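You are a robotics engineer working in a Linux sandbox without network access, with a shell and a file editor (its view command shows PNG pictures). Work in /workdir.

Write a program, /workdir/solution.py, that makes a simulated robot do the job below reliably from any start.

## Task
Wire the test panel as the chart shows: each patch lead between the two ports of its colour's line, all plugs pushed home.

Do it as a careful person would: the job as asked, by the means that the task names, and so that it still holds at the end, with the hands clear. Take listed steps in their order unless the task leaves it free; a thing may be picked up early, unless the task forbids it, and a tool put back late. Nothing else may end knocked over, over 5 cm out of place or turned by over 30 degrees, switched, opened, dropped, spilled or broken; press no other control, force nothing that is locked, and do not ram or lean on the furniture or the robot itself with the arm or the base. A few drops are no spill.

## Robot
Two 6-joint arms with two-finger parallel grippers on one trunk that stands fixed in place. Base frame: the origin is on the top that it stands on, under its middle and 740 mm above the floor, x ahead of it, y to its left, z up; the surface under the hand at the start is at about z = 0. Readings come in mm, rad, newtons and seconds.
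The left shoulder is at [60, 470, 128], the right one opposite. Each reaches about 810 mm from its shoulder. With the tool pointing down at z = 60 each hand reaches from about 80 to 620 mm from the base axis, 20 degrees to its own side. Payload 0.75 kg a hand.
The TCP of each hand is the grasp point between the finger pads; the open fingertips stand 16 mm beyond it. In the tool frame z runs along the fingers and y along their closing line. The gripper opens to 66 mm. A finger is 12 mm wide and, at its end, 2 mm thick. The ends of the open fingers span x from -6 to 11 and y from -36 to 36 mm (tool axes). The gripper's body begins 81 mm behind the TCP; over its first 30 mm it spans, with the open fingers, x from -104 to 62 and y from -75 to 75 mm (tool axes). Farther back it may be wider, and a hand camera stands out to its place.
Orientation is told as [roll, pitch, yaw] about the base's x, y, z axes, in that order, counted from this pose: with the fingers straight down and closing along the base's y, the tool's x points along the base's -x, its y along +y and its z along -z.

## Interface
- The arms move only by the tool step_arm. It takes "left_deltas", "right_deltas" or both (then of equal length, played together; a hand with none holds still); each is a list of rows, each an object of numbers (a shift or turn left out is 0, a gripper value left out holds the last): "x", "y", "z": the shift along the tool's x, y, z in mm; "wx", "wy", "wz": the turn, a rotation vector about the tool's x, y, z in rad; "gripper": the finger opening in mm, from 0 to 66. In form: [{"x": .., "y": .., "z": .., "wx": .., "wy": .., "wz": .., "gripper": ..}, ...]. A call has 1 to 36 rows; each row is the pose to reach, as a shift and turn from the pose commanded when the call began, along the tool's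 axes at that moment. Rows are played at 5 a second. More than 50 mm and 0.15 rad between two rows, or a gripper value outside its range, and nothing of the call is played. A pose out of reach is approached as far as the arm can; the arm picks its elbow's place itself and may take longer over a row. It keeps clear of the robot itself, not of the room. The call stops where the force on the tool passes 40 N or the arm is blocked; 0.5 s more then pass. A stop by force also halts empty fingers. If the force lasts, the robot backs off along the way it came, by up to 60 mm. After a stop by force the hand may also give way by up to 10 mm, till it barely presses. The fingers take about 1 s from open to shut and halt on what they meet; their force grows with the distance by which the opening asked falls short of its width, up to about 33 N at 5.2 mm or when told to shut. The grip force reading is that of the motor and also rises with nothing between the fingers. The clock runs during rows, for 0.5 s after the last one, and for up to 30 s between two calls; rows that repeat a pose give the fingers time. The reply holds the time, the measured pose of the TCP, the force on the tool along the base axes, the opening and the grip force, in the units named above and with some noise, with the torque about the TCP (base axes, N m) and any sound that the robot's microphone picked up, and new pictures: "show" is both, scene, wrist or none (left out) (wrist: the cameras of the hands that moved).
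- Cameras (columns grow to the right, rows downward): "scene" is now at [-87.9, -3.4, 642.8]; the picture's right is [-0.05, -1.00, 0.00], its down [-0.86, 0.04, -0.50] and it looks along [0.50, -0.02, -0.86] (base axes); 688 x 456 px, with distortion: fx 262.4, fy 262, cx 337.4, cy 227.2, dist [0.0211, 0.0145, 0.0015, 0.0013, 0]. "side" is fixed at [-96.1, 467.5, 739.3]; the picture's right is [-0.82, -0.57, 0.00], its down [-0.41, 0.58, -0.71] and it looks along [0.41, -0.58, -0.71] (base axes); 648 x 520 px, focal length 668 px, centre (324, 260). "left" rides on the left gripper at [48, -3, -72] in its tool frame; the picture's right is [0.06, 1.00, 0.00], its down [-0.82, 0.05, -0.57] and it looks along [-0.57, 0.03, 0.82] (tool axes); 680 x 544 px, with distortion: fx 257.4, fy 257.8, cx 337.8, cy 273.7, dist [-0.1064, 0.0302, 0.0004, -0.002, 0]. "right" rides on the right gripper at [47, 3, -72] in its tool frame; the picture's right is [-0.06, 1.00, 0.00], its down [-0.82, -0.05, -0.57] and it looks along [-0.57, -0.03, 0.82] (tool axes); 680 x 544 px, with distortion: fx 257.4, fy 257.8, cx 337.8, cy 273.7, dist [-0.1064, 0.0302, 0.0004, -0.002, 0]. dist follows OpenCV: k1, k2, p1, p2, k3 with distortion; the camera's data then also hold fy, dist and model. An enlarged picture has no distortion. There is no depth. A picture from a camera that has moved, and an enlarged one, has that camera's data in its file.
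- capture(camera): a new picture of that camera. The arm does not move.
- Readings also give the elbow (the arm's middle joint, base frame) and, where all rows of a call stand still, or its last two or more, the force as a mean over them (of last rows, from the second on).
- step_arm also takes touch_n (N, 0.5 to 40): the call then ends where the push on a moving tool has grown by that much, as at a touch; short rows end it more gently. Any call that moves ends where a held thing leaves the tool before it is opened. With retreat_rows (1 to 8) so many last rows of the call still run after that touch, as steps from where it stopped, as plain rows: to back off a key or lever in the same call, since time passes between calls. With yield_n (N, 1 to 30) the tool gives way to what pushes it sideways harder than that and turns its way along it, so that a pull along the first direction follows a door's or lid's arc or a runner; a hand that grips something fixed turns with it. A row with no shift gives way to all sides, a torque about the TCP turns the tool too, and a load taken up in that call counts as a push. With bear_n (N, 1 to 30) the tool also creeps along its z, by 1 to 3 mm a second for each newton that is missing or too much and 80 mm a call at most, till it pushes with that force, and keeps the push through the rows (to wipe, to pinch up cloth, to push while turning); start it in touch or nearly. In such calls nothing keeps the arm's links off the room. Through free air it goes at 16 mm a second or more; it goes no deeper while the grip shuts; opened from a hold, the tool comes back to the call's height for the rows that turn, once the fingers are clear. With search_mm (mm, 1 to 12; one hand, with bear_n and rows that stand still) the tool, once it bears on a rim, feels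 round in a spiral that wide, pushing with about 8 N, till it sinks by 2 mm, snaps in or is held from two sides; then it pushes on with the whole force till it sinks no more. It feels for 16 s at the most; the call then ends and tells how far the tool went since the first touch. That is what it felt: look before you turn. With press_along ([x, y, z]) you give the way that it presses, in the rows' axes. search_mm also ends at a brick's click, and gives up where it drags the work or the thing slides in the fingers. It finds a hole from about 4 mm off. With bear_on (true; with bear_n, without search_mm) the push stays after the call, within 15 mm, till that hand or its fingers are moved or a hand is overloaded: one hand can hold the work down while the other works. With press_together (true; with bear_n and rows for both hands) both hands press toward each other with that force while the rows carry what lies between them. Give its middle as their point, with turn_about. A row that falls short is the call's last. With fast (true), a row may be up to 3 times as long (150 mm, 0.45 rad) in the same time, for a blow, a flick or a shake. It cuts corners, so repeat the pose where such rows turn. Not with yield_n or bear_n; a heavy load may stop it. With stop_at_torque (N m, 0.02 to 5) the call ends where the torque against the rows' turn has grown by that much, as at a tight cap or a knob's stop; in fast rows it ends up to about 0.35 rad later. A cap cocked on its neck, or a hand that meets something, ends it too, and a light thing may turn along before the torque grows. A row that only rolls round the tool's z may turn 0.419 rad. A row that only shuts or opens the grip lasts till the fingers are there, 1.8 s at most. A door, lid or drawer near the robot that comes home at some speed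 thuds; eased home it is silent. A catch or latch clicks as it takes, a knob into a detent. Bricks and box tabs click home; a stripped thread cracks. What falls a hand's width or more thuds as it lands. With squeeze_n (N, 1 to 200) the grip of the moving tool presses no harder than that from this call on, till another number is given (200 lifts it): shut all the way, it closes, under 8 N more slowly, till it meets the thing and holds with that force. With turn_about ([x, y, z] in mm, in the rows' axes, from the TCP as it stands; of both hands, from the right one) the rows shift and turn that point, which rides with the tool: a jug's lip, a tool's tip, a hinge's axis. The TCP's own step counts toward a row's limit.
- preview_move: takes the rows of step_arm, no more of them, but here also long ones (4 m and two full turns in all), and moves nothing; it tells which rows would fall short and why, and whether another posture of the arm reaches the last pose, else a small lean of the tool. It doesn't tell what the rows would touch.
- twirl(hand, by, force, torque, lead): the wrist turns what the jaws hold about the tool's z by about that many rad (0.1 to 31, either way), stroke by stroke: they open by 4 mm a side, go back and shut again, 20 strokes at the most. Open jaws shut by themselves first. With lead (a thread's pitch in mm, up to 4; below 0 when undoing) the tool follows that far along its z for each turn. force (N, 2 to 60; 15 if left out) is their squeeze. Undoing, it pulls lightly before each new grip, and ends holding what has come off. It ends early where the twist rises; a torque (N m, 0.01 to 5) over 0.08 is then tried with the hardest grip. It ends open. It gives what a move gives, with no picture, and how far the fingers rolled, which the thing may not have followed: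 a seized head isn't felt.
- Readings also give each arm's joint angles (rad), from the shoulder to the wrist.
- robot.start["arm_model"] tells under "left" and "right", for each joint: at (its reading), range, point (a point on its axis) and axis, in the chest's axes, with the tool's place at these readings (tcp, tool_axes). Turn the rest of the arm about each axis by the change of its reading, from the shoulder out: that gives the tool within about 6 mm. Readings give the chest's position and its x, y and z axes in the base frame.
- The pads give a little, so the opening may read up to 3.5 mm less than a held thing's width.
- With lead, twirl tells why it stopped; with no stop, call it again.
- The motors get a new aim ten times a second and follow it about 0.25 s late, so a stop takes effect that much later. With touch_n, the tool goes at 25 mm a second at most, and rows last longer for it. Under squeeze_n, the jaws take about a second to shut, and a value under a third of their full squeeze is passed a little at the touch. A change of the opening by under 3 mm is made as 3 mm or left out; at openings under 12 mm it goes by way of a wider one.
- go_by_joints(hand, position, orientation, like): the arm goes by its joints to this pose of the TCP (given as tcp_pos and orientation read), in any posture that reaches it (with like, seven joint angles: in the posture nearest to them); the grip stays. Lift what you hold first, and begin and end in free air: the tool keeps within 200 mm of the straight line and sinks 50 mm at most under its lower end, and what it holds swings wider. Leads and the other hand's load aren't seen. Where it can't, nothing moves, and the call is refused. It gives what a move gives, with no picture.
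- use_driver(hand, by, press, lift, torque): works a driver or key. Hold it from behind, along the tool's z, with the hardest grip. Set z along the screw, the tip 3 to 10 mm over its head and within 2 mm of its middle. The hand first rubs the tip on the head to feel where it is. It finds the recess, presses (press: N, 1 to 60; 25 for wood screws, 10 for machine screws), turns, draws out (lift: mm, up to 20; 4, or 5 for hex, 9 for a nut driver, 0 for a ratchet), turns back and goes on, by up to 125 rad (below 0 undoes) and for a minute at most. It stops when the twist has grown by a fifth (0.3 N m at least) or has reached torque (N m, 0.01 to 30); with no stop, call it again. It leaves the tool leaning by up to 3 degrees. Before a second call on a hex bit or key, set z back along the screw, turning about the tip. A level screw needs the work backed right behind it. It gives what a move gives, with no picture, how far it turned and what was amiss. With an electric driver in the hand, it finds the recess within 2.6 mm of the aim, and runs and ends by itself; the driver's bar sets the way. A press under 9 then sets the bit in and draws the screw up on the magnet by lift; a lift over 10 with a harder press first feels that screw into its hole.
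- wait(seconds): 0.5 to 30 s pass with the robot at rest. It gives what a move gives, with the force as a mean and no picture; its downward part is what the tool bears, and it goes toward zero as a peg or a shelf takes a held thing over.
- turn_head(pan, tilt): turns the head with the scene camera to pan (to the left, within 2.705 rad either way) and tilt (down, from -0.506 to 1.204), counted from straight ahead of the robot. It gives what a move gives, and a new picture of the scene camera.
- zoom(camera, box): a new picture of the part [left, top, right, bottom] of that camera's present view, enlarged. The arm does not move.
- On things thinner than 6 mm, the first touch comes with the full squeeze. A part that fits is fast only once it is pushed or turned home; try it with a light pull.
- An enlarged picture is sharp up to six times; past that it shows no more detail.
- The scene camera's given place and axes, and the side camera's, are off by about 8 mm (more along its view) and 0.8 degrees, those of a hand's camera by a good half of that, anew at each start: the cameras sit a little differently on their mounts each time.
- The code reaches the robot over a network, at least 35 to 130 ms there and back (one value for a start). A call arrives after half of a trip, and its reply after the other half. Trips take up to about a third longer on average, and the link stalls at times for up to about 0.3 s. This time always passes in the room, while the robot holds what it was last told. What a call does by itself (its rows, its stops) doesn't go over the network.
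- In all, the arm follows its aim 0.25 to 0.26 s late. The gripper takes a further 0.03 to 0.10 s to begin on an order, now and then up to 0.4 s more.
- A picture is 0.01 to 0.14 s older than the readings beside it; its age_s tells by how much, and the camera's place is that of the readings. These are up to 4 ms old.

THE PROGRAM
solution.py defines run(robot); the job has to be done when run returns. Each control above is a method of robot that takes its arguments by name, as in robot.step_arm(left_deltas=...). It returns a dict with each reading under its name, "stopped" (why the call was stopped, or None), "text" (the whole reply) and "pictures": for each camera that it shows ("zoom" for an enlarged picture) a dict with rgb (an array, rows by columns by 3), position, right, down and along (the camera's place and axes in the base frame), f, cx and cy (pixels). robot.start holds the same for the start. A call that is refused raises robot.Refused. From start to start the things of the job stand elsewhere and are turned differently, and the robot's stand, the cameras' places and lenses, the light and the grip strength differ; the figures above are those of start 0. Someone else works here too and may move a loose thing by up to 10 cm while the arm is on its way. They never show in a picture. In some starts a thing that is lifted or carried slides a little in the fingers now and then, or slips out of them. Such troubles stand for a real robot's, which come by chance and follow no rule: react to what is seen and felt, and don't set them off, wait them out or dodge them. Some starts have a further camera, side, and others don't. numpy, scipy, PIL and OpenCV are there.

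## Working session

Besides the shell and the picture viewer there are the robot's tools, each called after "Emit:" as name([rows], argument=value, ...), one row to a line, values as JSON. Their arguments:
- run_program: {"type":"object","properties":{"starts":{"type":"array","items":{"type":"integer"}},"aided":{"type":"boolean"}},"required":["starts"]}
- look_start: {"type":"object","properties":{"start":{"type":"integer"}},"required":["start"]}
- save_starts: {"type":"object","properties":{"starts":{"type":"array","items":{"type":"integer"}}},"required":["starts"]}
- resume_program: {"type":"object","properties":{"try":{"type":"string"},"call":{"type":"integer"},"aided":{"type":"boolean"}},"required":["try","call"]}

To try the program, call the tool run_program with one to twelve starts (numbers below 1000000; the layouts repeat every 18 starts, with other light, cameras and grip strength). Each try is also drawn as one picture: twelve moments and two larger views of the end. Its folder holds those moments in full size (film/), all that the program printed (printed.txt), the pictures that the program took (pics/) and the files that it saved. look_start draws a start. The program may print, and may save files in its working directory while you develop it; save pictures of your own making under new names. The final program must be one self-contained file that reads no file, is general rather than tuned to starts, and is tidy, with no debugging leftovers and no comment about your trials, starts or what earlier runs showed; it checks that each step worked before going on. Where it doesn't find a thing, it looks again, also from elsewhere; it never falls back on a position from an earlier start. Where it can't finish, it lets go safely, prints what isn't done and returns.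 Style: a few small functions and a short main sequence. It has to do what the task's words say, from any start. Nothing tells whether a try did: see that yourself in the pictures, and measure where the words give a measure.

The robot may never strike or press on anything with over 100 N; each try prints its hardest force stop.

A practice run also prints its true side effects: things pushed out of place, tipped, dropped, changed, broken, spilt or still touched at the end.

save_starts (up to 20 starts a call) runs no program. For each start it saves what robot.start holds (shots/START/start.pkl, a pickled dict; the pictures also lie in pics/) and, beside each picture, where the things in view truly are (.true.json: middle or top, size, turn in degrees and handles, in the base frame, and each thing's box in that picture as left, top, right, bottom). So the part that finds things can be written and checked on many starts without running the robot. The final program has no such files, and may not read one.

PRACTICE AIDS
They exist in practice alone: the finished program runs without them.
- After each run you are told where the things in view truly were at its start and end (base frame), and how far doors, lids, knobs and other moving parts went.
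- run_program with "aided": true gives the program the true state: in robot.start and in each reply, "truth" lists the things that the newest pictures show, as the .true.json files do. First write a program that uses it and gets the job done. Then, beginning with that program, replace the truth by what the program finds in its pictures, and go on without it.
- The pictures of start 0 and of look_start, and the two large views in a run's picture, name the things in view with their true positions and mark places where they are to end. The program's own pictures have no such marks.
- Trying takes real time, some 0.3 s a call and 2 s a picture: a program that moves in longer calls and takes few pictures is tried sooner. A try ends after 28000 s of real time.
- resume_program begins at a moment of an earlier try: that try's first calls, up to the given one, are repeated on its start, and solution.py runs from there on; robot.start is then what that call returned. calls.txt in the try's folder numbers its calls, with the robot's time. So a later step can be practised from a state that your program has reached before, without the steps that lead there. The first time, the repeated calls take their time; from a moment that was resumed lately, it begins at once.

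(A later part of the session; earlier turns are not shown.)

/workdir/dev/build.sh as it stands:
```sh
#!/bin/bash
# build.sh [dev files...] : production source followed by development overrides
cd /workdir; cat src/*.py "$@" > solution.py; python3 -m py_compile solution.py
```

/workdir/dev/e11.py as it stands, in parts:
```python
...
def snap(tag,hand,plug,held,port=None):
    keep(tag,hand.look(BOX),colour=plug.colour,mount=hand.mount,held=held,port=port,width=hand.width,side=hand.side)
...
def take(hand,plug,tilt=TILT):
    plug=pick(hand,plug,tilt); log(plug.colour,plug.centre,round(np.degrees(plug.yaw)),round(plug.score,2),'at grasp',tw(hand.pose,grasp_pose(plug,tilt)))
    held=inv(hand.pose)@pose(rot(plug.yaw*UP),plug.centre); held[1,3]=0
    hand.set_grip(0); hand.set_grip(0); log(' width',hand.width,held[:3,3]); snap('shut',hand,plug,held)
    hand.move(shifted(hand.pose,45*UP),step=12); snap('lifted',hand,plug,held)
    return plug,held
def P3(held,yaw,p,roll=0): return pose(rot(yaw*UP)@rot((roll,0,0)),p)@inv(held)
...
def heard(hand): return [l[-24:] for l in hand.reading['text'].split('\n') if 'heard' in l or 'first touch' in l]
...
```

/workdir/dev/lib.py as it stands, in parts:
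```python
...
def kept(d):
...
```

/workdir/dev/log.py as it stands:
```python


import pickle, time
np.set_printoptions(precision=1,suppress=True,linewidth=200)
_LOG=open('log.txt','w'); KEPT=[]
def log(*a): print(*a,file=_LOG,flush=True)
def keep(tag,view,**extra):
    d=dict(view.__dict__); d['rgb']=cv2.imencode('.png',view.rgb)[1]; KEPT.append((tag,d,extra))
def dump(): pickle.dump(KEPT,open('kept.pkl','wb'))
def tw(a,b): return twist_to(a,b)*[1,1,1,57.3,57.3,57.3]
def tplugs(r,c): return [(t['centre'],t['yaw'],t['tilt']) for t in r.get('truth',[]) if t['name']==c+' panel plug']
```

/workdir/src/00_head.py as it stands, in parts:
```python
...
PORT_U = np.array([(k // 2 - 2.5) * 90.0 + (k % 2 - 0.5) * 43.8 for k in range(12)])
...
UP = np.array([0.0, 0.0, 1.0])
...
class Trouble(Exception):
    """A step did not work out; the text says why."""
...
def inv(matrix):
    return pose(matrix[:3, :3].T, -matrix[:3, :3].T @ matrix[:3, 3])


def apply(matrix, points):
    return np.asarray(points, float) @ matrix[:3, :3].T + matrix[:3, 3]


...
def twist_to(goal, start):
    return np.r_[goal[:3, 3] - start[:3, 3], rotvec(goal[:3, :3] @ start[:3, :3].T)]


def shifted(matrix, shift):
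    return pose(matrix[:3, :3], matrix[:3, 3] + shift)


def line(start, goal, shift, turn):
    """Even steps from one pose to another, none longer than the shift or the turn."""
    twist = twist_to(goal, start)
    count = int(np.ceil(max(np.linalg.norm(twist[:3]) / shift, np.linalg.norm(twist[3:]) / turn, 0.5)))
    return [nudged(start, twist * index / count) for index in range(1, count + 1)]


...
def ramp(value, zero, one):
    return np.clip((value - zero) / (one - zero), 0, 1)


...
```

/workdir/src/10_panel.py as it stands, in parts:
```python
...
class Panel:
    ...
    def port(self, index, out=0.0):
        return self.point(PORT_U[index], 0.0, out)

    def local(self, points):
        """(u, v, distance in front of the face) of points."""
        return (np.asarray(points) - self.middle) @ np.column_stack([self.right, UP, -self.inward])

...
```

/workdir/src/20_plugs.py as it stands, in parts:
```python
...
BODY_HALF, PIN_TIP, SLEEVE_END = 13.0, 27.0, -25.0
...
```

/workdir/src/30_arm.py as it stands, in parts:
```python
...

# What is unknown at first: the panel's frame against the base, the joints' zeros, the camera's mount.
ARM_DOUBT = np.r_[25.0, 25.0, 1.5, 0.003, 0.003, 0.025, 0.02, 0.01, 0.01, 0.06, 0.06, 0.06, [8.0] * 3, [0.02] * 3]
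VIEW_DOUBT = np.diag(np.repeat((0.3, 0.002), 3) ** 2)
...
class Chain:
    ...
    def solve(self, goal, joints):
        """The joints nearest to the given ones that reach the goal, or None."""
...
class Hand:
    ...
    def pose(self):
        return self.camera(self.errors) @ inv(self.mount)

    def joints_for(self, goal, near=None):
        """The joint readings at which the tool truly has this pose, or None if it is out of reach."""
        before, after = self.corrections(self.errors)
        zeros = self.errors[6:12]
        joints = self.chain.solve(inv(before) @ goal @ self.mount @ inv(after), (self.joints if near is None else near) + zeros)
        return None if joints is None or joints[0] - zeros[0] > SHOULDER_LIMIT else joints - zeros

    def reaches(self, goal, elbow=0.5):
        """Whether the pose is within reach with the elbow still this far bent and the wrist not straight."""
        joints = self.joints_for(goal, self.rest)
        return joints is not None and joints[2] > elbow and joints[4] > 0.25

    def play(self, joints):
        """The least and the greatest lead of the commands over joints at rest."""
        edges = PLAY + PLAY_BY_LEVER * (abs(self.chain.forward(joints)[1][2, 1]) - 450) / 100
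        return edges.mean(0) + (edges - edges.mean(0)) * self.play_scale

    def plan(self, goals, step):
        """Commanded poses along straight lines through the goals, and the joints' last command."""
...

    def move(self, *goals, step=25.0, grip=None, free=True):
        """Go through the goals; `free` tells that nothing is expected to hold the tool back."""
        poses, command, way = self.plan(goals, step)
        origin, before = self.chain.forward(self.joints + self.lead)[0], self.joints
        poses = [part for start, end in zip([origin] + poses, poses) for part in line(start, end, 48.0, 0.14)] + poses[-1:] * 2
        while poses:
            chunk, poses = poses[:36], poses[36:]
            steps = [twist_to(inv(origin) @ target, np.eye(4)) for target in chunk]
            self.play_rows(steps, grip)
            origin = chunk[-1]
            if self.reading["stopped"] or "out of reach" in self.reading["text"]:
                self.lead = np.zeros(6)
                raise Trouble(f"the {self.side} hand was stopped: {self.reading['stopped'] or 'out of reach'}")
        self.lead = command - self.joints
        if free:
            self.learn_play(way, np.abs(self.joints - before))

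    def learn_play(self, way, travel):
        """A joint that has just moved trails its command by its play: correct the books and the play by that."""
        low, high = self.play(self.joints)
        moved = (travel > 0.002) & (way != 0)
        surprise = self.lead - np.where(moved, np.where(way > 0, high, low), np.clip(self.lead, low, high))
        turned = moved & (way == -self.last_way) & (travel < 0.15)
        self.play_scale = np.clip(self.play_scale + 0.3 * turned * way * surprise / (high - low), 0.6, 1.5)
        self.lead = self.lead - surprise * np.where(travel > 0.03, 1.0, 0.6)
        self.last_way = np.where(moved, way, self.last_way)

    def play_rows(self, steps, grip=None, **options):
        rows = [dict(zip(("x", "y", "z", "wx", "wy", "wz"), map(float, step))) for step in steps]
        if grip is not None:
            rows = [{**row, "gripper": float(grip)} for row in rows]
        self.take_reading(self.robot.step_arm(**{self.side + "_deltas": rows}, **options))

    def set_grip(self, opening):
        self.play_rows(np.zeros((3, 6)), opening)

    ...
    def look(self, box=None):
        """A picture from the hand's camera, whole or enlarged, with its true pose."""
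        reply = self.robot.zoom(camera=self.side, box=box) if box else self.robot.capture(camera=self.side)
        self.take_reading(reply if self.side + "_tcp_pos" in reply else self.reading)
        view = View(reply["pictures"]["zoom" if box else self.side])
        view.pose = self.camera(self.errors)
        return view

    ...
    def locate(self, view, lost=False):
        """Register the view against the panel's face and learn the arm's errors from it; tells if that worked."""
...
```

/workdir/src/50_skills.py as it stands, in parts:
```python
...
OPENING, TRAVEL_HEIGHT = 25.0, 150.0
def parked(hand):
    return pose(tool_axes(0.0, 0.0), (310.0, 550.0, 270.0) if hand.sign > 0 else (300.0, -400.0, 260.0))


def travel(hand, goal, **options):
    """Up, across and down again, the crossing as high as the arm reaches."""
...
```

```bash
cd /workdir; cat runs/015_start12/log.txt | sed 's/  */ /g; s/(\[\], .. *)//; s/\.0,/,/g' | cut -c1-200 | head -130
```

```text
left [-17.2 -14.3 0.2] [ 0.3 0.2 0.1 -4. -1.8 2.1] [ 2. -0.5 -3. 0.3 0. -0.6]
right [-6.9 -2.1 0.5] [ 0.2 0.6 0.2 -2.9 0.3 -3.6] [ 0.7 2.2 -10.8 -0.1 -0. 0.2]
[396.2 -16. 42.5]
[396.1 -16. 42.5] 1.06 {'red': [([322, -94.0], 3, 0.97), ([319, -46.0], 4, 0.97)]}
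red [319.4 -45.8 6.5] 4 0.95 at grasp [ 0.2 0.7 1.3 0. -0.1 0.1]
 width 11.4 [ 0.7 0. 12.2]
 up [([302, -38, 349.0], -91, 90), ([188, -15, 53.0], 67, 9)] [294.5 -39.9 359.2]
 over [([472, 417, 346.0], -91, 90), ([363, 402, 49.0], 93, 9)] [455.9 413.7 357.2]
 (460, 410, 310) [([472, 412, 311.0], -91, 90), ([382, 411, 26.0], 94, 10)]
 (400, 410, 265) [([413, 413, 266.0], -91, 91), ([364, 416, 17.0], 91, 50)]
 (330, 410, 170) [([342, 417, 171.0], -91, 90), ([387, 408, 10.0], -136, 70)]
 (330, 365, 120) [([343, 371, 117.0], -90, 90), ([406, 406, 7.0], -75, 90)]
[396.1 -16. 42.5] 1.05 {'black': [([302, -158.0], -1, 0.99), ([295, -205.0], 3, 0.98), ([276, -438.0], -80, 0.72)]}
black [ 301.6 -158. 6.5] 0 0.94 at grasp [ 0.6 0.8 1.9 -0.1 -0.4 0.3]
 width 11.8 [ 1.3 0. 12.7]
[396.1 -16. 42.5] 1.05 {'black': [([309, -45.0], 26, 0.96), ([306, -210.0], -21, 0.92), ([276, -438.0], -79, 0.72)]}
black [309.2 -44.2 6.5] 26 0.89 at grasp [ 1. -1.2 1.7 -0.1 -0.2 -0.1]
 width 11.8 [ 1. 0. 12.5]
 up [] [296.8 -35.4 364.9]
 over [] [458. 496.7 353. ]
 (460, 495, 310) []
 (400, 495, 265) []
 (330, 495, 170) []
 (330, 450, 120) []
[396.1 -16. 42.5] 1.05 {'blue': [([317, -224.0], -62, 0.99), ([292, -276.0], -57, 0.98)]}
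blue [ 292.1 -275.4 6.5] -58 0.98 at grasp [ 0.4 0.8 1.8 -0.1 -0.4 0.4]
 width 11.8 [ 0.3 0. 13. ]
 port 10 variant grip 0 tip [ 1. -0.9 2.4]
 searched 270 tip [ -0.4 -1.5 -14.6] off [-0.3 0.3 0.1] F [-11.42, -2.45, 1.95] ([' touch: [9.8, -0.4, 0.6]', 'heard: snap'], ' it sank and bears again, or i') [([388, -213, 42.0], -89, 89)]
 push8 270 tip [ -0.5 -1.6 -14.6] off [-0.3 0.3 0.2] F [-11.43, -5.4, 1.49]  [([388, -213, 43.0], -89, 89)]
 push12 269 tip [ -0.7 -2.3 -14.8] off [-0.3 0.5 0.2] F [-16.97, -5.66, 4.52]  [([388, -213, 42.0], -89, 90)]
 push16 268 tip [ -0.8 -3.2 -15.2] off [-0.2 0.4 0.3] F [-24.47, -9.7, 6.64]  [([388, -213, 42.0], -90, 91)]
 push20 261 tip [ -0.8 -4.2 -17.5] off [-0.4 0.7 0.3] F [-26.6, -9.38, 6.37]  [([388, -213, 42.0], -89, 91)]
 push24 261 tip [ -0.6 -4.4 -17.8] off [-3.7 1.4 0.4] F [-26.85, -8.86, 7.41]  [([392, -213, 42.0], -89, 91)]
 push28 6 tip [ 2.6 -6.9 -23.5] off [-0.7 -0.1 1.4] F [-27.81, -10.6, 7.59]  [([396, -214, 41.0], -89, 92)]
 push32 5 tip [ -0.1 -4.6 -32.6] off [0.3 0.7 0.3] F [-23.65, -9.09, 5.94]  [([402, -215, 41.0], -88, 92)]
 push36 6 tip [ 1.1 -3.9 -35.1] off [ 0.4 -0.5 1.3] F [-26.8, -9.6, 6.4]  [([404, -215, 41.0], -88, 92)]
 push40 6 tip [ -0.5 -5.6 -38.5] off [-0. 2. -0.3] F [-27.34, -10.83, 6.83]  [([408, -215, 41.0], -87, 92)]
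 push44 4 tip [ 2.6 -5.1 -44.2] off [ 0.5 -0.8 -0. ] F [-26.87, -11.77, 6.17]  [([413, -216, 41.0], -87, 92)]
 push48 1 tip [ 3.4 -6.4 -45.7] off [ 0.4 -0.8 -1.2] F [-31.61, -14.6, 7.42]  [([415, -216, 42.0], -87, 92)]
 push52 1 tip [ 6.3 -7.4 -45.2] off [ 0.6 -2.5 -2.1] F None ([], ' the force on the tool passed ') [([415, -216, 42.0], -87, 91)]
 open 4 tip [ 0.9 -5.5 -44.1] off [-0.1 0.7 0.3] F [0.43, 0.71, 0.26] [([415, -216, 42.0], -87, 91)]
[411.3 -18.8 42.5] 4.41 {'blue': [([386, -233.0], -40, 0.94)]}
TROUBLE the right hand was stopped: stopped in row 5 (right hand): the force on the tool passed its limit at 47 N (the readings are from after the stop); the commanded pose is now the measured one
[411.3 -18.9 42.5] 4.41 {'green': [([294, 11.0], -15, 0.97), ([306, 57.0], -15, 0.96)]}
green [293.8 11.2 6.5] -16 0.95 at grasp [-0.8 0.1 1.6 0.1 0. 0.1]
 width 11.4 [-0.2 0. 12.8]
 port 11 variant rim 0.1 tip [-0.7 0.3 1.4]
 searched 234 tip [ -0.1 -0.7 -13.9] off [-0.1 -0.1 0.1] F [-12.08, -2.69, 2.01] (['t touch: [9.1, 0.2, 0.1]', 'heard: snap'], ' it sank and bears again, or i') [([418, -261, 42.0], -85, 90)]
 let go 192 tip [ -0.1 -0.7 -14.1] off [0.1 0.2 0.3] F [-0.1, -0.17, 0.17] [([418, -261, 42.0], -86, 90)]
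 on sleeve 262 tip [-0.8 0.9 11.1] off [-0.1 0.3 -0.1] F [4.18, 2.42, 0.08] 5.3 [([418, -260, 42.0], -87, 90)]
 push8 264 tip [-0.7 1.4 11. ] off [0. 0.2 0.2] F [-9.19, -2.99, -1.62]  [([418, -260, 42.0], -87, 89)]
 push12 264 tip [-0.8 1.4 11. ] off [-0. 0.3 0.2] F [-16.66, -5.09, 0.33]  [([418, -260, 43.0], -87, 89)]
 push16 258 tip [-1.1 0.1 11. ] off [-0. 0.4 0. ] F [-22.72, -6, -0.3]  [([418, -260, 42.0], -88, 90)]
 push20 254 tip [-1.4 -1.1 10.9] off [-0. 0.1 0.2] F [-29.32, -8.53, 3.07]  [([418, -260, 41.0], -88, 92)]
 push24 252 tip [-1.8 -2.5 10.4] off [-0.1 0.1 0.1] F [-34.59, -9.76, 4.31]  [([418, -260, 41.0], -89, 93)]
 open 229 tip [-0.7 -1.1 8.2] off [0.1 0.2 0. ] F [1.17, 1.88, -1.44] [([417, -260, 42.0], -87, 91)]
[411.3 -18.9 42.5] 4.42 {'green': [([268, -133.0], 73, 0.96)]}
green [ 267.5 -132.3 6.5] 74 0.93 at grasp [ 0.1 0.7 1.8 0.1 -0.2 -0.1]
 width 11.8 [ 1.3 0. 12.6]
 port 7 variant grip 0.12 tip [-1.2 0.2 2. ]
 searched 431 tip [ -0.3 -1.5 -14.2] off [-0.1 -0. -0.2] F [-11.56, -4.44, 2.34] ([' touch: [10.4, 0, 0.4]', 'heard: snap'], ' it sank and bears again, or i') [([407, -81, 42.0], -86, 89)]
 push8 455 tip [ -0.4 -1.6 -14.2] off [-0.1 0. -0.1] F [-10.1, -8.13, -1.45]  [([407, -81, 43.0], -86, 88)]
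 push12 453 tip [ -0.5 -1.8 -14.2] off [-0.2 0.1 -0. ] F [-15.98, -12.49, 1.03]  [([407, -81, 43.0], -86, 88)]
 push16 452 tip [ -0.6 -2.1 -14.3] off [-0. 0. 0.] F [-19.88, -14.39, 1.95]  [([407, -81, 43.0], -86, 89)]
 push20 441 tip [ -0.7 -3. -14.6] off [-0.1 0.2 0.1] F [-24.15, -17.51, 2.84]  [([407, -80, 42.0], -87, 90)]
 push24 443 tip [ -0.7 -3.5 -15.9] off [-0.5 -0. 0.5] F [-28.39, -20.46, 3.43]  [([407, -80, 42.0], -87, 90)]
 push28 432 tip [ -0.5 -3.6 -15.9] off [-0.5 -0.2 0.3] F [-33.48, -23.94, 4.01] ([], ' the force on the tool passed ') [([407, -80, 42.0], -87, 90)]
 open 370 tip [ -0.4 -3.6 -15.8] off [-0.6 -0.3 0.2] F [0.75, 1.16, 0.47] [([407, -80, 42.0], -87, 90)]
[411.3 -18.8 42.5] 4.41 {'white': [([335, 145.0], -6, 0.94), ([331, 97.0], -6, 0.89)]}
white [330.3 96.6 6.5] -6 0.98 at grasp [ 1.3 -0.6 1.3 0. -0.2 -0. ]
 width 11.4 [ 1.8 0. 11.9]
 port 8 variant grip 0.12 tip [-0.2 -0.5 1.1]
 searched 270 tip [ 0.7 -1.2 -10.8] off [ 0.1 -0.1 0.1] F [-12.01, 3.77, 0.18] (['t touch: [9.3, 2.2, 1.0]'], 'it sank and bears again, or is') [([404, -126, 43.0], -88, 88)]
 push8 269 tip [ 0.9 -1.3 -10.7] off [ 0.1 -0.1 0.2] F [-12.16, 15.18, -1.74]  [([404, -126, 43.0], -88, 87)]
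 push12 268 tip [ 1.8 -1.9 -10.7] off [-0.2 -0.2 0.2] F [-16.25, 19.69, -0.28]  [([404, -127, 43.0], -86, 88)]
 push16 274 tip [ 2.6 -3.2 -11.3] off [-0. 0.1 0.1] F [-19.63, 23.5, 0.19]  [([405, -128, 42.0], -86, 91)]
 push20 268 tip [ 3. -3.8 -11.4] off [-0.1 0.2 0.1] F [-23.09, 27.61, 1.32]  [([405, -128, 41.0], -85, 92)]
 push24 268 tip [ 3.4 -4.8 -12.2] off [ 0.1 -0. 0.2] F [-25.64, 30.73, 1.06] ([], 'the force on the tool passed i') [([405, -128, 41.0], -85, 93)]
 open 218 tip [ 3.3 -4.7 -12.1] off [ 0. -0. 0.2] F [-1.18, 1.72, -0.5] [([404, -127, 42.0], -87, 91)]
[411.3 -18.9 42.5] 4.41 {'white': [([300, 59.0], 74, 0.8)]}
white [298.9 58.8 6.5] 74 0.99 at grasp [ 0.5 -0.4 1.3 -0.3 -0.1 -0.2]
 width 11.8 [ 0.2 0. 12.4]
 port 5 variant rim 0.12 tip [-0.6 -0.5 2.4]
 searched 390 tip [ 0.2 -6. -6.4] off [-0. -0.3 -0. ] F [-12.58, 7.68, 1.11] ([' touch: [5.2, 0.2, -3.9]'], 'it sank and bears again, or is') [([393, 8, 38.0], -88, 100)]
 let go 391 tip [ 0.7 -6.2 -6.5] off [ 0. -0.4 -0. ] F [1.99, -3.49, 1.53] [([404, -127, 42.0], -87, 91)]
 on sleeve 432 tip [-1.3 0.4 12.1] off [-0. -0.1 0.1] F [3.41, -5.68, -1.01] 0.0 [([404, -127, 42.0], -87, 91)]
 push8 481 tip [-2.4 3.9 6.2] off [-0.2 -0.2 0. ] F [-1.84, 2.68, -2.42]  [([404, -127, 42.0], -87, 91)]
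 push12 535 tip [-1. 10.1 1.2] off [-0.1 -0.3 0. ] F [-2.75, 4.17, -1.87]  [([404, -127, 42.0], -87, 91)]
 push16 568 tip [-0.9 13.3 -2.5] off [ 0.1 -0.3 0.2] F [-3.5, 5.55, -1.29]  [([404, -127, 42.0], -87, 91)]
 push20 622 tip [-0.1 18.2 -7.4] off [-0.2 -0.2 0.2] F [-3.82, 5.83, -1.01]  [([404, -127, 42.0], -87, 91)]
 push24 639 tip [ -0.1 19.7 -11.3] off [-0.3 0. 0.1] F [-4.59, 7.43, -0.93]  [([404, -127, 42.0], -87, 91)]
 push28 665 tip [ -0.9 20.3 -15.3] off [-0.2 -0.2 0.2] F [-4.7, 7.31, -1.01]  [([404, -127, 42.0], -87, 91)]
 push32 665 tip [ -1.1 21. -19.3] off [-0. -0.1 0.2] F [-4.48, 7.02, -0.58]  [([404, -127, 42.0], -87, 91)]
 push36 661 tip [ 0.3 20.1 -20.2] off [0. 0.1 0.2] F [-6.93, 7.39, -0.78]  [([404, -127, 42.0], -87, 91)]
 push40 662 tip [ 2.3 20.1 -20.2] off [ 0.1 -0.3 0.1] F [-8.6, 6.7, -0.94]  [([404, -127, 42.0], -87, 91)]
 push44 635 tip [ 4.7 19.1 -20.2] off [-0.2 -0.1 0.1] F [-11.3, 7.14, -0.64]  [([404, -127, 42.0], -87, 91)]
 push48 634 tip [ 6.8 18.7 -20.2] off [ 0.3 -0. 0.2] F [-13.34, 7.25, -1.24]  [([404, -127, 42.0], -87, 91)]
 push52 627 tip [ 8.6 18.7 -20.2] off [-0.1 0.1 -0. ] F [-15.81, 6.84, -1.22]  [([404, -127, 42.0], -87, 91)]
 push56 635 tip [ 9. 18.5 -20.2] off [-0.2 0.1 0.1] F [-19.95, 11.89, 0.66]  [([404, -127, 42.0], -87, 91)]
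 push60 636 tip [ 10.2 18. -20.2] off [-0.1 -0. 0.2] F [-25.54, 15.37, 1.27]  [([404, -127, 42.0], -87, 91)]
 open 416 tip [-1.6 0.5 -4.4] off [-0.1 -0.2 -0. ] F [4.24, -6.77, -0.74] [([404, -127, 42.0], -87, 91)]
[411.3 -18.9 42.5] 4.4 {'yellow': [([326, 196.0], -15, 0.97), ([338, 242.0], -15, 0.97)]}
yellow [325.6 195.6 6.5] -15 0.97 at grasp [-0.3 -0.4 1.4 -0.1 0.1 -0.2]
 width 11.4 [ 0.3 0. 12.5]
 port 6 variant grip 0.25 tip [0.5 0.1 2.5]
 searched 417 tip [ 0.7 -1.8 -8.6] off [-0. 0.1 -0.1] F [-9.7, 9.36, 1.72] ([' touch: [6.5, 0.1, -0.9]'], 'it sank and bears again, or is') [([399, -38, 42.0], -86, 91)]
 push8 417 tip [ 0.7 -1.8 -8.5] off [ 0.2 0.1 -0.1] F [-10.69, 12, -2.66]  [([399, -38, 42.0], -86, 90)]
 push12 422 tip [ 0.7 -1.8 -8.6] off [ 0.1 0.2 -0.1] F [-15.44, 16.09, -1.09]  [([399, -38, 42.0], -85, 90)]
 push16 413 tip [ 0.9 -2. -8.9] off [-0.4 0.1 -0. ] F [-19.31, 20.32, 0.18]  [([399, -38, 42.0], -85, 90)]
 push20 413 tip [ 1.1 -2.5 -9.1] off [-0.4 -0. 0.1] F [-22.46, 22.02, 0.24]  [([400, -38, 42.0], -85, 91)]
 push24 394 tip [ 1.2 -2.9 -9.2] off [-0.1 -0. 0.1] F [-26.11, 24.94, 1.22]  [([400, -38, 42.0], -85, 91)]
 push28 390 tip [ 1.1 -4. -10.5] off [-0. -0.1 -0. ] F [-28.04, 27.76, 0.75] ([], 'the force on the tool passed i') [([400, -38, 41.0], -85, 92)]
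 open 323 tip [ 1.7 -4. -10.3] off [-0.1 0. -0.1] F [0.26, -0.75, 0.57] [([399, -37, 42.0], -87, 91)]
[411.3 -18.9 42.5] 4.4 {'yellow': [([300, 155.0], 70, 0.99)]}
yellow [300.6 155.3 6.5] 71 0.97 at grasp [ 0.1 -0.8 1.8 -0. -0.3 -0.6]
 width 11.8 [-0. 0. 13.]
 port 3 variant grip 0 tip [0.3 0. 2.1]
 searched 435 tip [ 0.1 -1.3 -14.6] off [-0.2 -0.4 0.1] F [-11.3, 2.36, 2.08] ([' touch: [10.3, 1.1, 0.4]', 'heard: snap'], 'it sank and bears again, or is') [([397, 100, 42.0], -88, 89)]
 push8 430 tip [ 0.1 -1.3 -14.6] off [-0.2 -0.2 0.1] F [-10.05, 7.61, -0.65]  [([397, 99, 42.0], -87, 89)]
 push12 432 tip [ 0.2 -1.6 -14.7] off [-0.1 0.1 0. ] F [-17.07, 11.54, 1.93]  [([397, 99, 42.0], -87, 89)]
 push16 425 tip [ 0.5 -2.3 -14.9] off [-0.1 0. -0. ] F [-20.81, 14.25, 4.0]  [([397, 99, 42.0], -87, 90)]
 push20 428 tip [ 0.5 -2.7 -15.1] off [ 0.1 -0. 0.1] F [-25.61, 16.79, 6.15]  [([397, 99, 42.0], -87, 90)]
 push24 424 tip [ 0.5 -3.8 -17.9] off [ 0. 0.2 -0. ] F [-26.73, 17.4, 5.87]  [([397, 99, 42.0], -87, 91)]
 push28 411 tip [ 0.3 -4. -18. ] off [-0.1 -0.1 -0. ] F [-32.18, 20.36, 7.54] ([], 'the force on the tool passed i') [([397, 99, 42.0], -86, 91)]
 open 362 tip [ 0.2 -4. -18. ] off [ 0.1 -0.2 -0.1] F [-0.15, 0.48, 0.03] [([397, 99, 42.0], -87, 90)]
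[411.4 -18.9 42.5] 4.39 {'red': [([392, 404.0], 30, 0.97), ([400, 364.0], -12, 0.95)]}
red [398.8 363.7 6.5] -8 0.94 at grasp [ 0.3 0.4 1.4 -0.1 0.1 0.1]
 width 11.8 [ 0.7 0. 12.3]
 port 2 variant rim 0.2 tip [ 0.4 -0.1 2.5]
```

View /workdir/runs/015_start12/film.png

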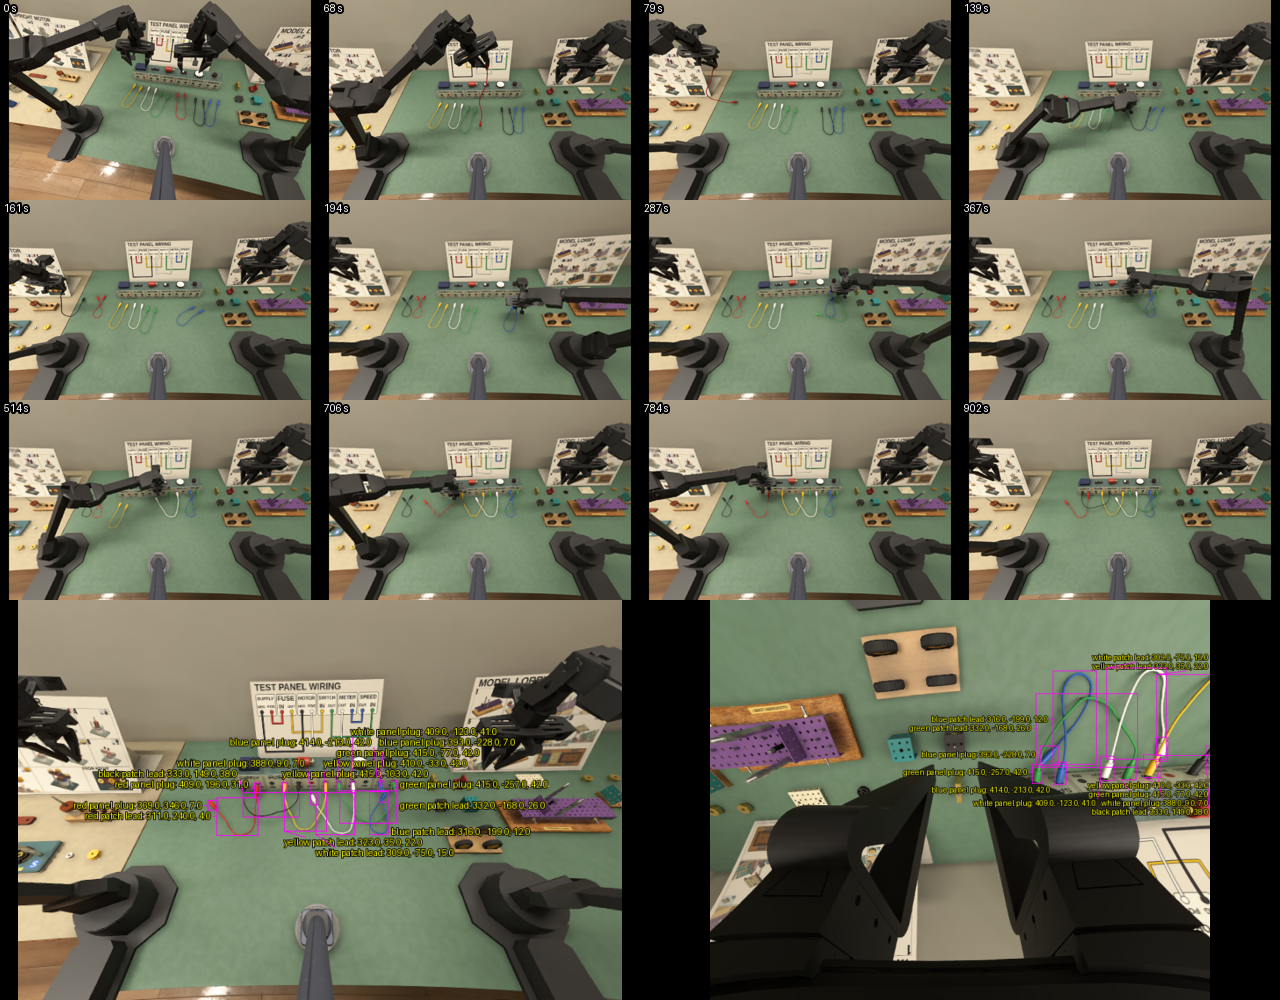

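```bash
cd /workdir; cat runs/015_start12/log.txt | sed 's/  */ /g; s/(\[\], .. *)//; s/\.0,/,/g' | cut -c1-200 | tail -n +130 | grep -v "push[3-6][0-9]\|push2[48]"; python3 - <<'E'
import sys; sys.path.insert(0,'dev'); from lib import *
K=kept('runs/015_start12'); D=[v for t,v,e in K if t=='push']
import collections
G=collections.defaultdict(list)
for d in D:
    if d['F'] is not None and d['cmd'] is not None: G[(d['side'],d['port'])].append(d)
X=[];Y=[]
for k,ds in G.items():
    tau=np.array([-d['J'].T@np.r_[np.array(d['f'])/1000,d['M']] for d in ds]); e=np.array([d['cmd']-d['joints'] for d in ds])
    X.append(e[:-1]-e[:-1].mean(0)); Y.append(tau[:-1]-tau[:-1].mean(0))
    print(k,len(ds),(X[-1]*Y[-1]).sum(0)/(X[-1]**2).sum(0))
X=np.vstack(X);Y=np.vstack(Y); kp=(X*Y).sum(0)/(X*X).sum(0); print(kp,np.std(Y-X*kp,0),np.std(Y,0))
E
```

```text
 port 2 variant rim 0.2 tip [ 0.4 -0.1 2.5]
 searched 334 tip [ 0.2 0.2 -7.3] off [-0.1 -0.2 -0.1] F [-11.28, 4.67, 3.08] (['t touch: [5.7, 0.6, 0.8]'], 'it sank and bears again, or is') [([387, 142, 44.0], -87, 84)]
 let go 312 tip [ 0.3 0.1 -7.3] off [-0.2 -0.1 -0.1] F [0.37, -0.65, 1.29] [([387, 143, 41.0], -86, 93)]
 on sleeve 264 tip [ 0.9 0.9 12.3] off [ 0. -0.3 0.2] F [5.28, -5.79, 0.03] 11.4 [([387, 142, 41.0], -84, 93)]
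 push8 262 tip [ 0.6 1. 12.2] off [-0. -0.1 0. ] F [-3.84, -0.06, 0.12]  [([387, 142, 41.0], -85, 92)]
 push12 270 tip [ 0.7 3. 10.8] off [-0.1 -0.1 0.1] F [-8.39, 2.43, -2.25]  [([388, 142, 42.0], -86, 89)]
 push16 275 tip [ 1. 4.3 10.5] off [-0.1 0.1 -0.1] F [-12.27, 4.48, -3.61]  [([388, 142, 43.0], -86, 87)]
 push20 282 tip [ 1.2 4.9 10.3] off [-0.1 0. 0.1] F [-16.95, 7.14, -5.66]  [([388, 142, 44.0], -86, 86)]
 open 5 tip [ 0.3 3.2 -3.3] off [ 1.9 -0.8 3.6] F [4.01, -4.86, -0.85] []
[420.2 -16.4 42.5] 1.97 {'red': [([381, 131.0], -17, 0.97), ([360, 342.0], 47, 0.97)]}
red [380.5 129.7 6.5] -22 0.98 at grasp [ 0.3 -0.4 1.3 -0.4 -0.2 0.3]
 width 11.8 [ 0.9 0. 12.2]
 port 1 variant grip 0.2 tip [ 0.1 -0.4 2.1]
 searched 164 tip [-2.1 -5.4 -6.4] off [ 0.1 -0. 0.1] F [-11.92, 1.89, 0.09] ([' touch: [5.1, 2.9, -2.2]'], 'it sank and bears again, or is') [([399, 194, 41.0], 62, 122)]
 push8 170 tip [-1.7 -6.1 -6.8] off [0.1 0. 0. ] F [-12.29, 4.78, -0.32]  [([399, 194, 41.0], 62, 123)]
 push12 145 tip [-1.5 -8. -8.2] off [0. 0. 0.1] F [-14.54, 6.37, -2.21]  [([400, 194, 39.0], 59, 128)]
 push16 151 tip [ 0.2 -5.6 -14.2] off [-0.1 0.1 0. ] F [-11.6, 3.74, -2.72]  [([405, 192, 42.0], 50, 144)]
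 push20 160 tip [ 0. -4. -17.7] off [-0.2 0.2 0. ] F [-12.94, 4.65, -1.67]  [([408, 193, 43.0], 48, 153)]
 open 11 tip [ -3.4 -12.3 -17.1] off [-0.4 0.3 -1. ] F [3.82, -3.28, -0.82] []
[423.4 -15.4 42.5] 1.05 {'black': [([382, 495.0], 45, 0.95), ([402, 453.0], -11, 0.92), ([276, -439.0], -81, 0.72)]}
black [402. 452.2 6.5] -5 0.91 at grasp [ 0.2 0.3 1.6 -0.3 0.1 0.3]
 width 11.4 [ 0.7 0. 12.5]
 port 4 variant grip 0.35 tip [-1.2 -0.4 0.7]
 searched 378 tip [ 0.3 -0.6 -8. ] off [-0.2 -0. -0.1] F [-10.75, 7.57, 3.34] ([' touch: [5.8, 0.3, -0.1]'], 'it sank and bears again, or is') []
 push8 379 tip [ 0.3 -0.7 -8. ] off [-0.2 0.1 -0.1] F [-8.67, 7.32, -4.48]  []
 push12 374 tip [ 0.3 -0.7 -8. ] off [-0.2 -0.2 -0.1] F [-15.64, 13.03, -1.75]  []
 push16 375 tip [ 0.4 -0.9 -8. ] off [-0.1 -0. -0.1] F [-20.02, 16.75, -0.55]  []
 push20 375 tip [ 0.4 -1.1 -8. ] off [-0. 0.1 -0.2] F [-24.98, 21.03, 0.72]  []
 open 281 tip [ -1.2 -4.8 -16.6] off [-0.2 -0.1 -0.2] F [4.59, -6.13, 0.08] []
[423.4 -15.4 42.5] 1.05 {'black': [([301, 326.0], 78, 0.97), ([276, -438.0], -80, 0.72), ([361, -414.0], 135, 0.69)]}
black [301.3 326.2 6.5] 79 0.95 at grasp [-0.5 -0. 1.5 0.1 0.2 -0.1]
 width 11.8 [ 0.5 0. 12.6]
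 port 0 variant grip 0.1 tip [-0.4 0.7 1.9]
 searched 158 tip [ 0. -0.9 -10.9] off [-0. 0.1 -0. ] F [-12.1, 3.34, 1.96] ([' touch: [6, -1, 0.6]'], 'it sank and bears again, or is') []
 push8 156 tip [ -0. -1.1 -10.9] off [ 0. 0.2 -0. ] F [-14.19, 6.2, 2.08]  []
 push12 152 tip [ -0. -1.4 -10.9] off [0.2 0.2 0.1] F [-19.4, 7.36, 4.23]  []
 push16 153 tip [ -0.1 -2.1 -15.1] off [-0.1 0.4 -0.1] F [-18.97, 7.53, 2.81] (['heard: snap'], '') []
 open 134 tip [ 0.8 -1.9 -16.1] off [-0.1 -0.1 0.1] F [2.08, -1.87, 1.15] []
('right', 10) 11 [184.01  80.94 343.07  42.24 214.39  13.52]
('right', 11) 5 [135.58  -2.62 329.6   58.29 180.44  -0.12]
('right', 7) 6 [155.55  55.75 400.29  76.66 140.6   28.86]
('left', 8) 5 [129.18  14.78 100.3   47.62 144.58  14.17]
('left', 5) 14 [153.98  14.94 117.4   80.09 198.93   5.29]
('left', 6) 6 [115.89 128.54 121.31  50.63 175.12  12.97]
('left', 3) 6 [126.39 232.88 327.08  64.09 159.71  14.28]
('left', 2) 14 [ 143.1  -145.48  488.03   67.54  169.63   16.11]
('left', 1) 8 [113.17 232.08 246.15  58.92 137.53  11.88]
('left', 4) 7 [145.48 313.77 411.9   68.32 151.61  21.29]
('left', 0) 3 [162.56  64.08 152.9  115.56 212.34   3.47]
[145.91  14.39 309.84  67.08 162.43  14.02] [0.3  0.71 1.02 0.16 0.34 0.04] [1.14 0.71 1.73 0.52 1.21 0.08]
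```

```bash
cd /workdir; python3 - <<'E'
import sys; sys.path.insert(0,'dev'); from lib import *
K=kept('runs/015_start12'); D=[v for t,v,e in K if t=='push']
import collections
G=collections.defaultdict(list)
for d in D:
    if d['F'] is not None and d['cmd'] is not None: G[(d['side'],d['port'])].append(d)
for k in [('right',7),('left',3),('left',4),('right',11)]:
    print(k)
    for d in G[k]: print((d['cmd']-d['joints'])*1000, -d['J'].T@np.r_[np.array(d['F'])/1000,d['M']], np.subtract(d['f'],d['F']))
X=[];Y=[]
for k,ds in G.items():
    if k in (('left',5),('left',2),('left',1)): continue
    ds=ds[:5]
    tau=np.array([-d['J'].T@np.r_[np.array(d['F'])/1000,d['M']] for d in ds]); e=np.array([d['cmd']-d['joints'] for d in ds])
    X.append(e-e.mean(0)); Y.append(tau-tau.mean(0))
X=np.vstack(X);Y=np.vstack(Y); kp=(X*Y).sum(0)/(X*X).sum(0); print(kp,np.std(Y-X*kp,0),np.std(Y,0))
E
```

```text
('right', 7)
[-11.65   9.09 -15.64  -3.11  -4.23  -9.4 ] [-1.11 -1.49 -4.14 -0.64 -2.31 -0.04] [-0.9  -0.97  0.45]
[-16.81  11.21 -18.83  -7.94 -11.27 -10.6 ] [-1.83 -0.77 -5.54 -1.02 -3.63 -0.1 ] [-0.62 -0.81  0.67]
[-21.96  14.22 -24.2  -11.83 -15.89 -13.43] [-2.69 -0.64 -6.48 -1.37 -4.4  -0.11] [-0.62  0.39 -0.85]
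[-26.27  14.1  -25.56 -16.28 -24.7  -14.22] [-3.19 -0.58 -7.73 -1.72 -5.4  -0.2 ] [-0.85 -1.19 -0.04]
[-29.04  12.25 -24.81 -19.92 -30.73 -17.66] [-3.69 -0.48 -8.84 -1.82 -6.22 -0.29] [-0.51  0.06 -0.53]
[-34.99  17.12 -32.59 -21.13 -33.03 -32.4 ] [ -4.77  -0.7  -10.5   -2.23  -7.38  -0.03] [35.28 26.14 -2.61]
('left', 3)
[-12.08  11.54 -15.39  -5.64  -3.14 -11.47] [-1.01 -1.15 -3.96 -0.75 -2.27 -0.07] [-1.05  0.49  0.15]
[-17.78  13.96 -16.06 -12.11 -11.68 -13.33] [-2.17 -0.47 -5.54 -1.28 -3.65 -0.13] [0.07 0.16 0.27]
[-22.64  16.71 -20.46 -17.63 -15.45 -15.58] [-2.57  0.16 -6.35 -1.52 -4.52 -0.18] [ 0.51 -0.75  0.2 ]
[-28.28  19.73 -24.27 -21.38 -22.84 -19.37] [-3.45  0.77 -7.33 -1.94 -5.49 -0.18] [0.61 0.51 0.65]
[-29.53  18.78 -24.42 -24.47 -24.64 -17.33] [-3.59  0.51 -7.78 -2.04 -5.75 -0.2 ] [-0.67  0.4  -0.47]
[-34.52  22.54 -29.03 -27.05 -31.57 -30.89] [-4.71  1.01 -8.94 -2.36 -6.69 -0.06] [ 31.68 -20.36  -4.44]
('left', 4)
[-11.76   7.04 -17.08  -3.54  -2.84  -7.07] [-0.98 -3.17 -4.54 -0.8  -2.17  0.01] [-0.23 -0.12  0.08]
[-16.16   8.18 -20.4  -10.28 -11.59  -8.82] [-1.76 -2.31 -6.11 -1.16 -3.75 -0.03] [-0.86  1.27  0.25]
[-21.88   9.75 -25.6  -12.85 -17.02 -13.06] [-2.21 -2.1  -7.32 -1.39 -4.83 -0.05] [-0.48  0.15  0.05]
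[-26.88  10.54 -28.65 -18.69 -24.61 -12.04] [-2.67 -2.03 -8.83 -1.68 -6.2  -0.09] [-0.42 -0.93 -0.52]
[-31.11   9.26 -28.99 -24.57 -34.52 -12.13] [-3.73 -2.24 -9.93 -2.12 -7.05 -0.08] [-0.73 -0.65 -0.26]
[-32.29   6.58 -31.13 -27.35 -34.24 -20.05] [ -3.82  -3.1  -10.59  -2.37  -7.3   -0.27] [ 0.29 -0.17 -0.75]
[-27.99   2.84 -29.6  -25.48 -29.4   -3.53] [-3.75 -3.47 -9.52 -1.96 -5.88  0.07] [-0.79  1.02 -0.74]
('right', 11)
[ -8.47  -0.99 -13.64  -5.66  -4.11  -5.51] [-0.99 -1.22 -3.77 -0.56 -1.63  0.02] [-0.41 -0.41  0.32]
[-13.43   4.17 -18.86 -13.18 -11.63  -5.06] [-1.87 -1.04 -5.89 -0.97 -2.87  0.03] [-0.34  0.19 -0.43]
[-18.07   6.66 -23.95 -20.8  -17.76  -2.81] [-2.81 -1.71 -8.09 -1.44 -3.9  -0.  ] [ 0.42 -0.1  -0.1 ]
[-24.83   8.13 -30.29 -23.44 -21.08  -8.5 ] [-3.38 -0.96 -9.63 -1.7  -5.03  0.  ] [ 0.82 -0.07  0.23]
[-30.78   7.19 -31.8  -26.12 -30.46 -10.4 ] [ -4.05  -0.88 -11.11  -2.06  -5.92  -0.04] [ 0.59 -0.54 -0.51]
[144.54 111.91 293.47  63.16 160.6    8.85] [0.21 0.3  0.74 0.09 0.28 0.05] [0.93 0.4  1.63 0.41 1.29 0.05]
```

```bash
cd /workdir; python3 - <<'E'
p='src/30_arm.py'; s=open(p).read()
s=s.replace('''
# What is unknown at first''','''STIFFNESS = np.array([145.0, 280.0, 290.0, 63.0, 160.0, 12.0]) * 1000

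# What is unknown at first''')
a=s.index('    def move(self'); b=s.index('    def learn_play')
s=s[:a]+'''    def follow(self, poses, command, grip=None):
        """Play commanded poses, the last of which is that of the joint command."""
        origin = self.chain.forward(self.joints + self.lead)[0]
        poses = [part for start, end in zip([origin] + poses, poses) for part in line(start, end, 48.0, 0.14)] + poses[-1:] * 2
        while poses:
            chunk, poses = poses[:36], poses[36:]
            self.play_rows([twist_to(inv(origin) @ target, np.eye(4)) for target in chunk], grip)
            origin = chunk[-1]
            if self.reading["stopped"] or "out of reach" in self.reading["text"]:
                self.lead = np.zeros(6)
                raise Trouble(f"the {self.side} hand was stopped: {self.reading['stopped'] or 'out of reach'}")
        self.lead = command - self.joints

    def move(self, *goals, step=25.0, grip=None, free=True):
        """Go through the goals; `free` tells that nothing is expected to hold the tool back."""
        poses, command, way = self.plan(goals, step)
        before = self.joints
        self.follow(poses, command, grip)
        if free:
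            self.learn_play(way, np.abs(self.joints - before))

    def press(self, goal, point, way, force):
        """Slide along `way` to the goal, leading each joint by what it takes to push there with this force."""
        joints = self.joints_for(goal)
        if joints is None:
            raise Trouble(f"the {self.side} hand cannot reach far enough to push")
        slopes, (low, high) = self.chain.forward(joints)[1], self.play(joints)
        forward = ramp(np.linalg.solve(slopes, np.r_[way, 0, 0, 0]), -2e-4, 2e-4)
        wrench = force * np.r_[way, np.cross(point - goal[:3, 3], way)]
        command = joints + low + (high - low) * forward + slopes.T @ wrench / STIFFNESS
        self.follow([self.chain.forward(command)[0]], command)

'''+s[b:]
open(p,'w').write(s)
E
cat > dev/e13.py <<'E'
def plug_in(hand,plug,port,roll,variant,up):
    P=hand.panel; plug,held=take(hand,plug); roll=np.radians(roll)*hand.sign
    def at(out): return P3(held,P.yaw,P.port(port,out+PIN_TIP),roll)
    def tip(): return P.local(apply(hand.pose@held,[PIN_TIP,0,0]))-[PORT_U[port],0,0]
    for out in (90,70,50):
        if hand.reaches(shifted(at(out),30*UP)): break
    hand.move(shifted(at(out),30*UP),step=20); hand.move(shifted(at(40),10*UP),step=12); snap('far',hand,plug,held,port)
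    for out in (22,12,8,5,2):
        hand.move(at(out),step=6); v=hand.look(); g=v.pose; ok=hand.locate(v)
        if out in (12,2): snap('near%d'%out,hand,plug,held,port)
    log('  port',port,'tip',tip(),'ang',tw(hand.pose,at(2))[3:])
    force=0
    for k in range(22):
        d=tip()[2]; hand.press(at(d-2),P.port(port),P.inward,force); r=hand.reading; e=tip()
        tr=[t for t in tplugs(hand.robot.capture(camera=hand.side),plug.colour) if t[0][2]>35] if k%2==0 or heard(hand) else []
        log('   ',force,e,tw(hand.pose,at(2))[3:],np.round(r.get(hand.side+'_mean force'),0),heard(hand),sorted(tr,key=lambda t:abs(t[0][1]-P.port(port)[1]))[:1])
        if heard(hand) or force>=21: break
        if d-e[2]<0.7: force+=3
    snap('pushed',hand,plug,held,port)
    hand.press(hand.pose,P.port(port),P.inward,-2); hand.set_grip(OPENING); snap('open',hand,plug,held,port)
    hand.move(shifted(hand.pose,-6*P.inward+45*UP),step=10,free=False); snap('left',hand,plug,held,port)
    travel(hand,parked(hand))
E
dev/build.sh dev/log.py dev/e11.py dev/e12.py dev/e13.py
```

```text
(no output)
```

Emit:
run_program(starts=[15], aided=true)

```text
start 15: the program crashed; ended at 580 s after 547 calls; force stops 0; side effects: none; picture: runs/016_start15/film.png
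truly, at the start (base frame, mm): red patch lead middle [208.0, -43.0, 3.0]; red panel plug middle [304.0, -18.0, 7.0], turned -89.0 degrees; red panel plug middle [305.0, -66.0, 7.0], turned -89.0 degrees; yellow patch lead middle [214.0, 220.0, 3.0]; yellow panel plug middle [309.0, 252.0, 7.0], turned -85.0 degrees; yellow panel plug middle [313.0, 204.0, 7.0], turned -85.0 degrees; green patch lead middle [193.0, 22.0, 3.0]; green panel plug middle [283.0, 63.0, 7.0], turned -79.0 degrees; green panel plug middle [292.0, 16.0, 7.0], turned -79.0 degrees; blue patch lead middle [232.0, -233.0, 3.0]; blue panel plug middle [331.0, -220.0, 7.0], turned -97.0 degrees; blue panel plug middle [325.0, -268.0, 7.0], turned -97.0 degrees; white patch lead middle [222.0, 141.0, 3.0]; white panel plug middle [320.0, 156.0, 7.0], turned -95.0 degrees; white panel plug middle [316.0, 108.0, 7.0], turned -95.0 degrees; black patch lead middle [195.0, -136.0, 3.0]
truly, at the end (base frame, mm): red patch lead middle [282.0, 364.0, 4.0]; red panel plug middle [385.0, 369.0, 8.0], turned -91.0 degrees; red panel plug middle [346.0, 408.0, 7.0], turned -39.0 degrees; yellow patch lead middle [264.0, 13.0, 14.0]; yellow panel plug middle [269.0, 157.0, 7.0], turned -15.0 degrees; yellow panel plug middle [381.0, -49.0, 42.0], turned -88.0 degrees; green patch lead middle [302.0, -188.0, 27.0]; green panel plug middle [382.0, -94.0, 42.0], turned -88.0 degrees; green panel plug middle [389.0, -273.0, 42.0], turned -88.0 degrees; blue patch lead middle [292.0, -211.0, 22.0]; blue panel plug middle [385.0, -183.0, 42.0], turned -88.0 degrees; blue panel plug middle [386.0, -229.0, 42.0], turned -88.0 degrees; white patch lead middle [293.0, -77.0, 22.0]; white panel plug middle [379.0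, -4.0, 42.0], turned -88.0 degrees; white panel plug middle [384.0, -139.0, 42.0], turned -88.0 degrees; black patch lead middle [288.0, 444.0, 4.0]
Traceback (most recent call last):
  File "solution.py", line 1013, in run
    follow_panel(head,P); S=Survey(head,P); log(P.middle,round(np.degrees(P.yaw),2),{c:[(p.centre[:2].round().tolist(),round(np.degrees(p.yaw)),float(round(p.score,2))) for p in S.plugs[c]] for c in (colour,)})
    ~~~~~~~~~~~~^^^^^^^^
  File "solution.py", line 753, in follow_panel
    raise Trouble("the panel's face is hidden")
<run_path>.Trouble: the panel's face is hidden
```

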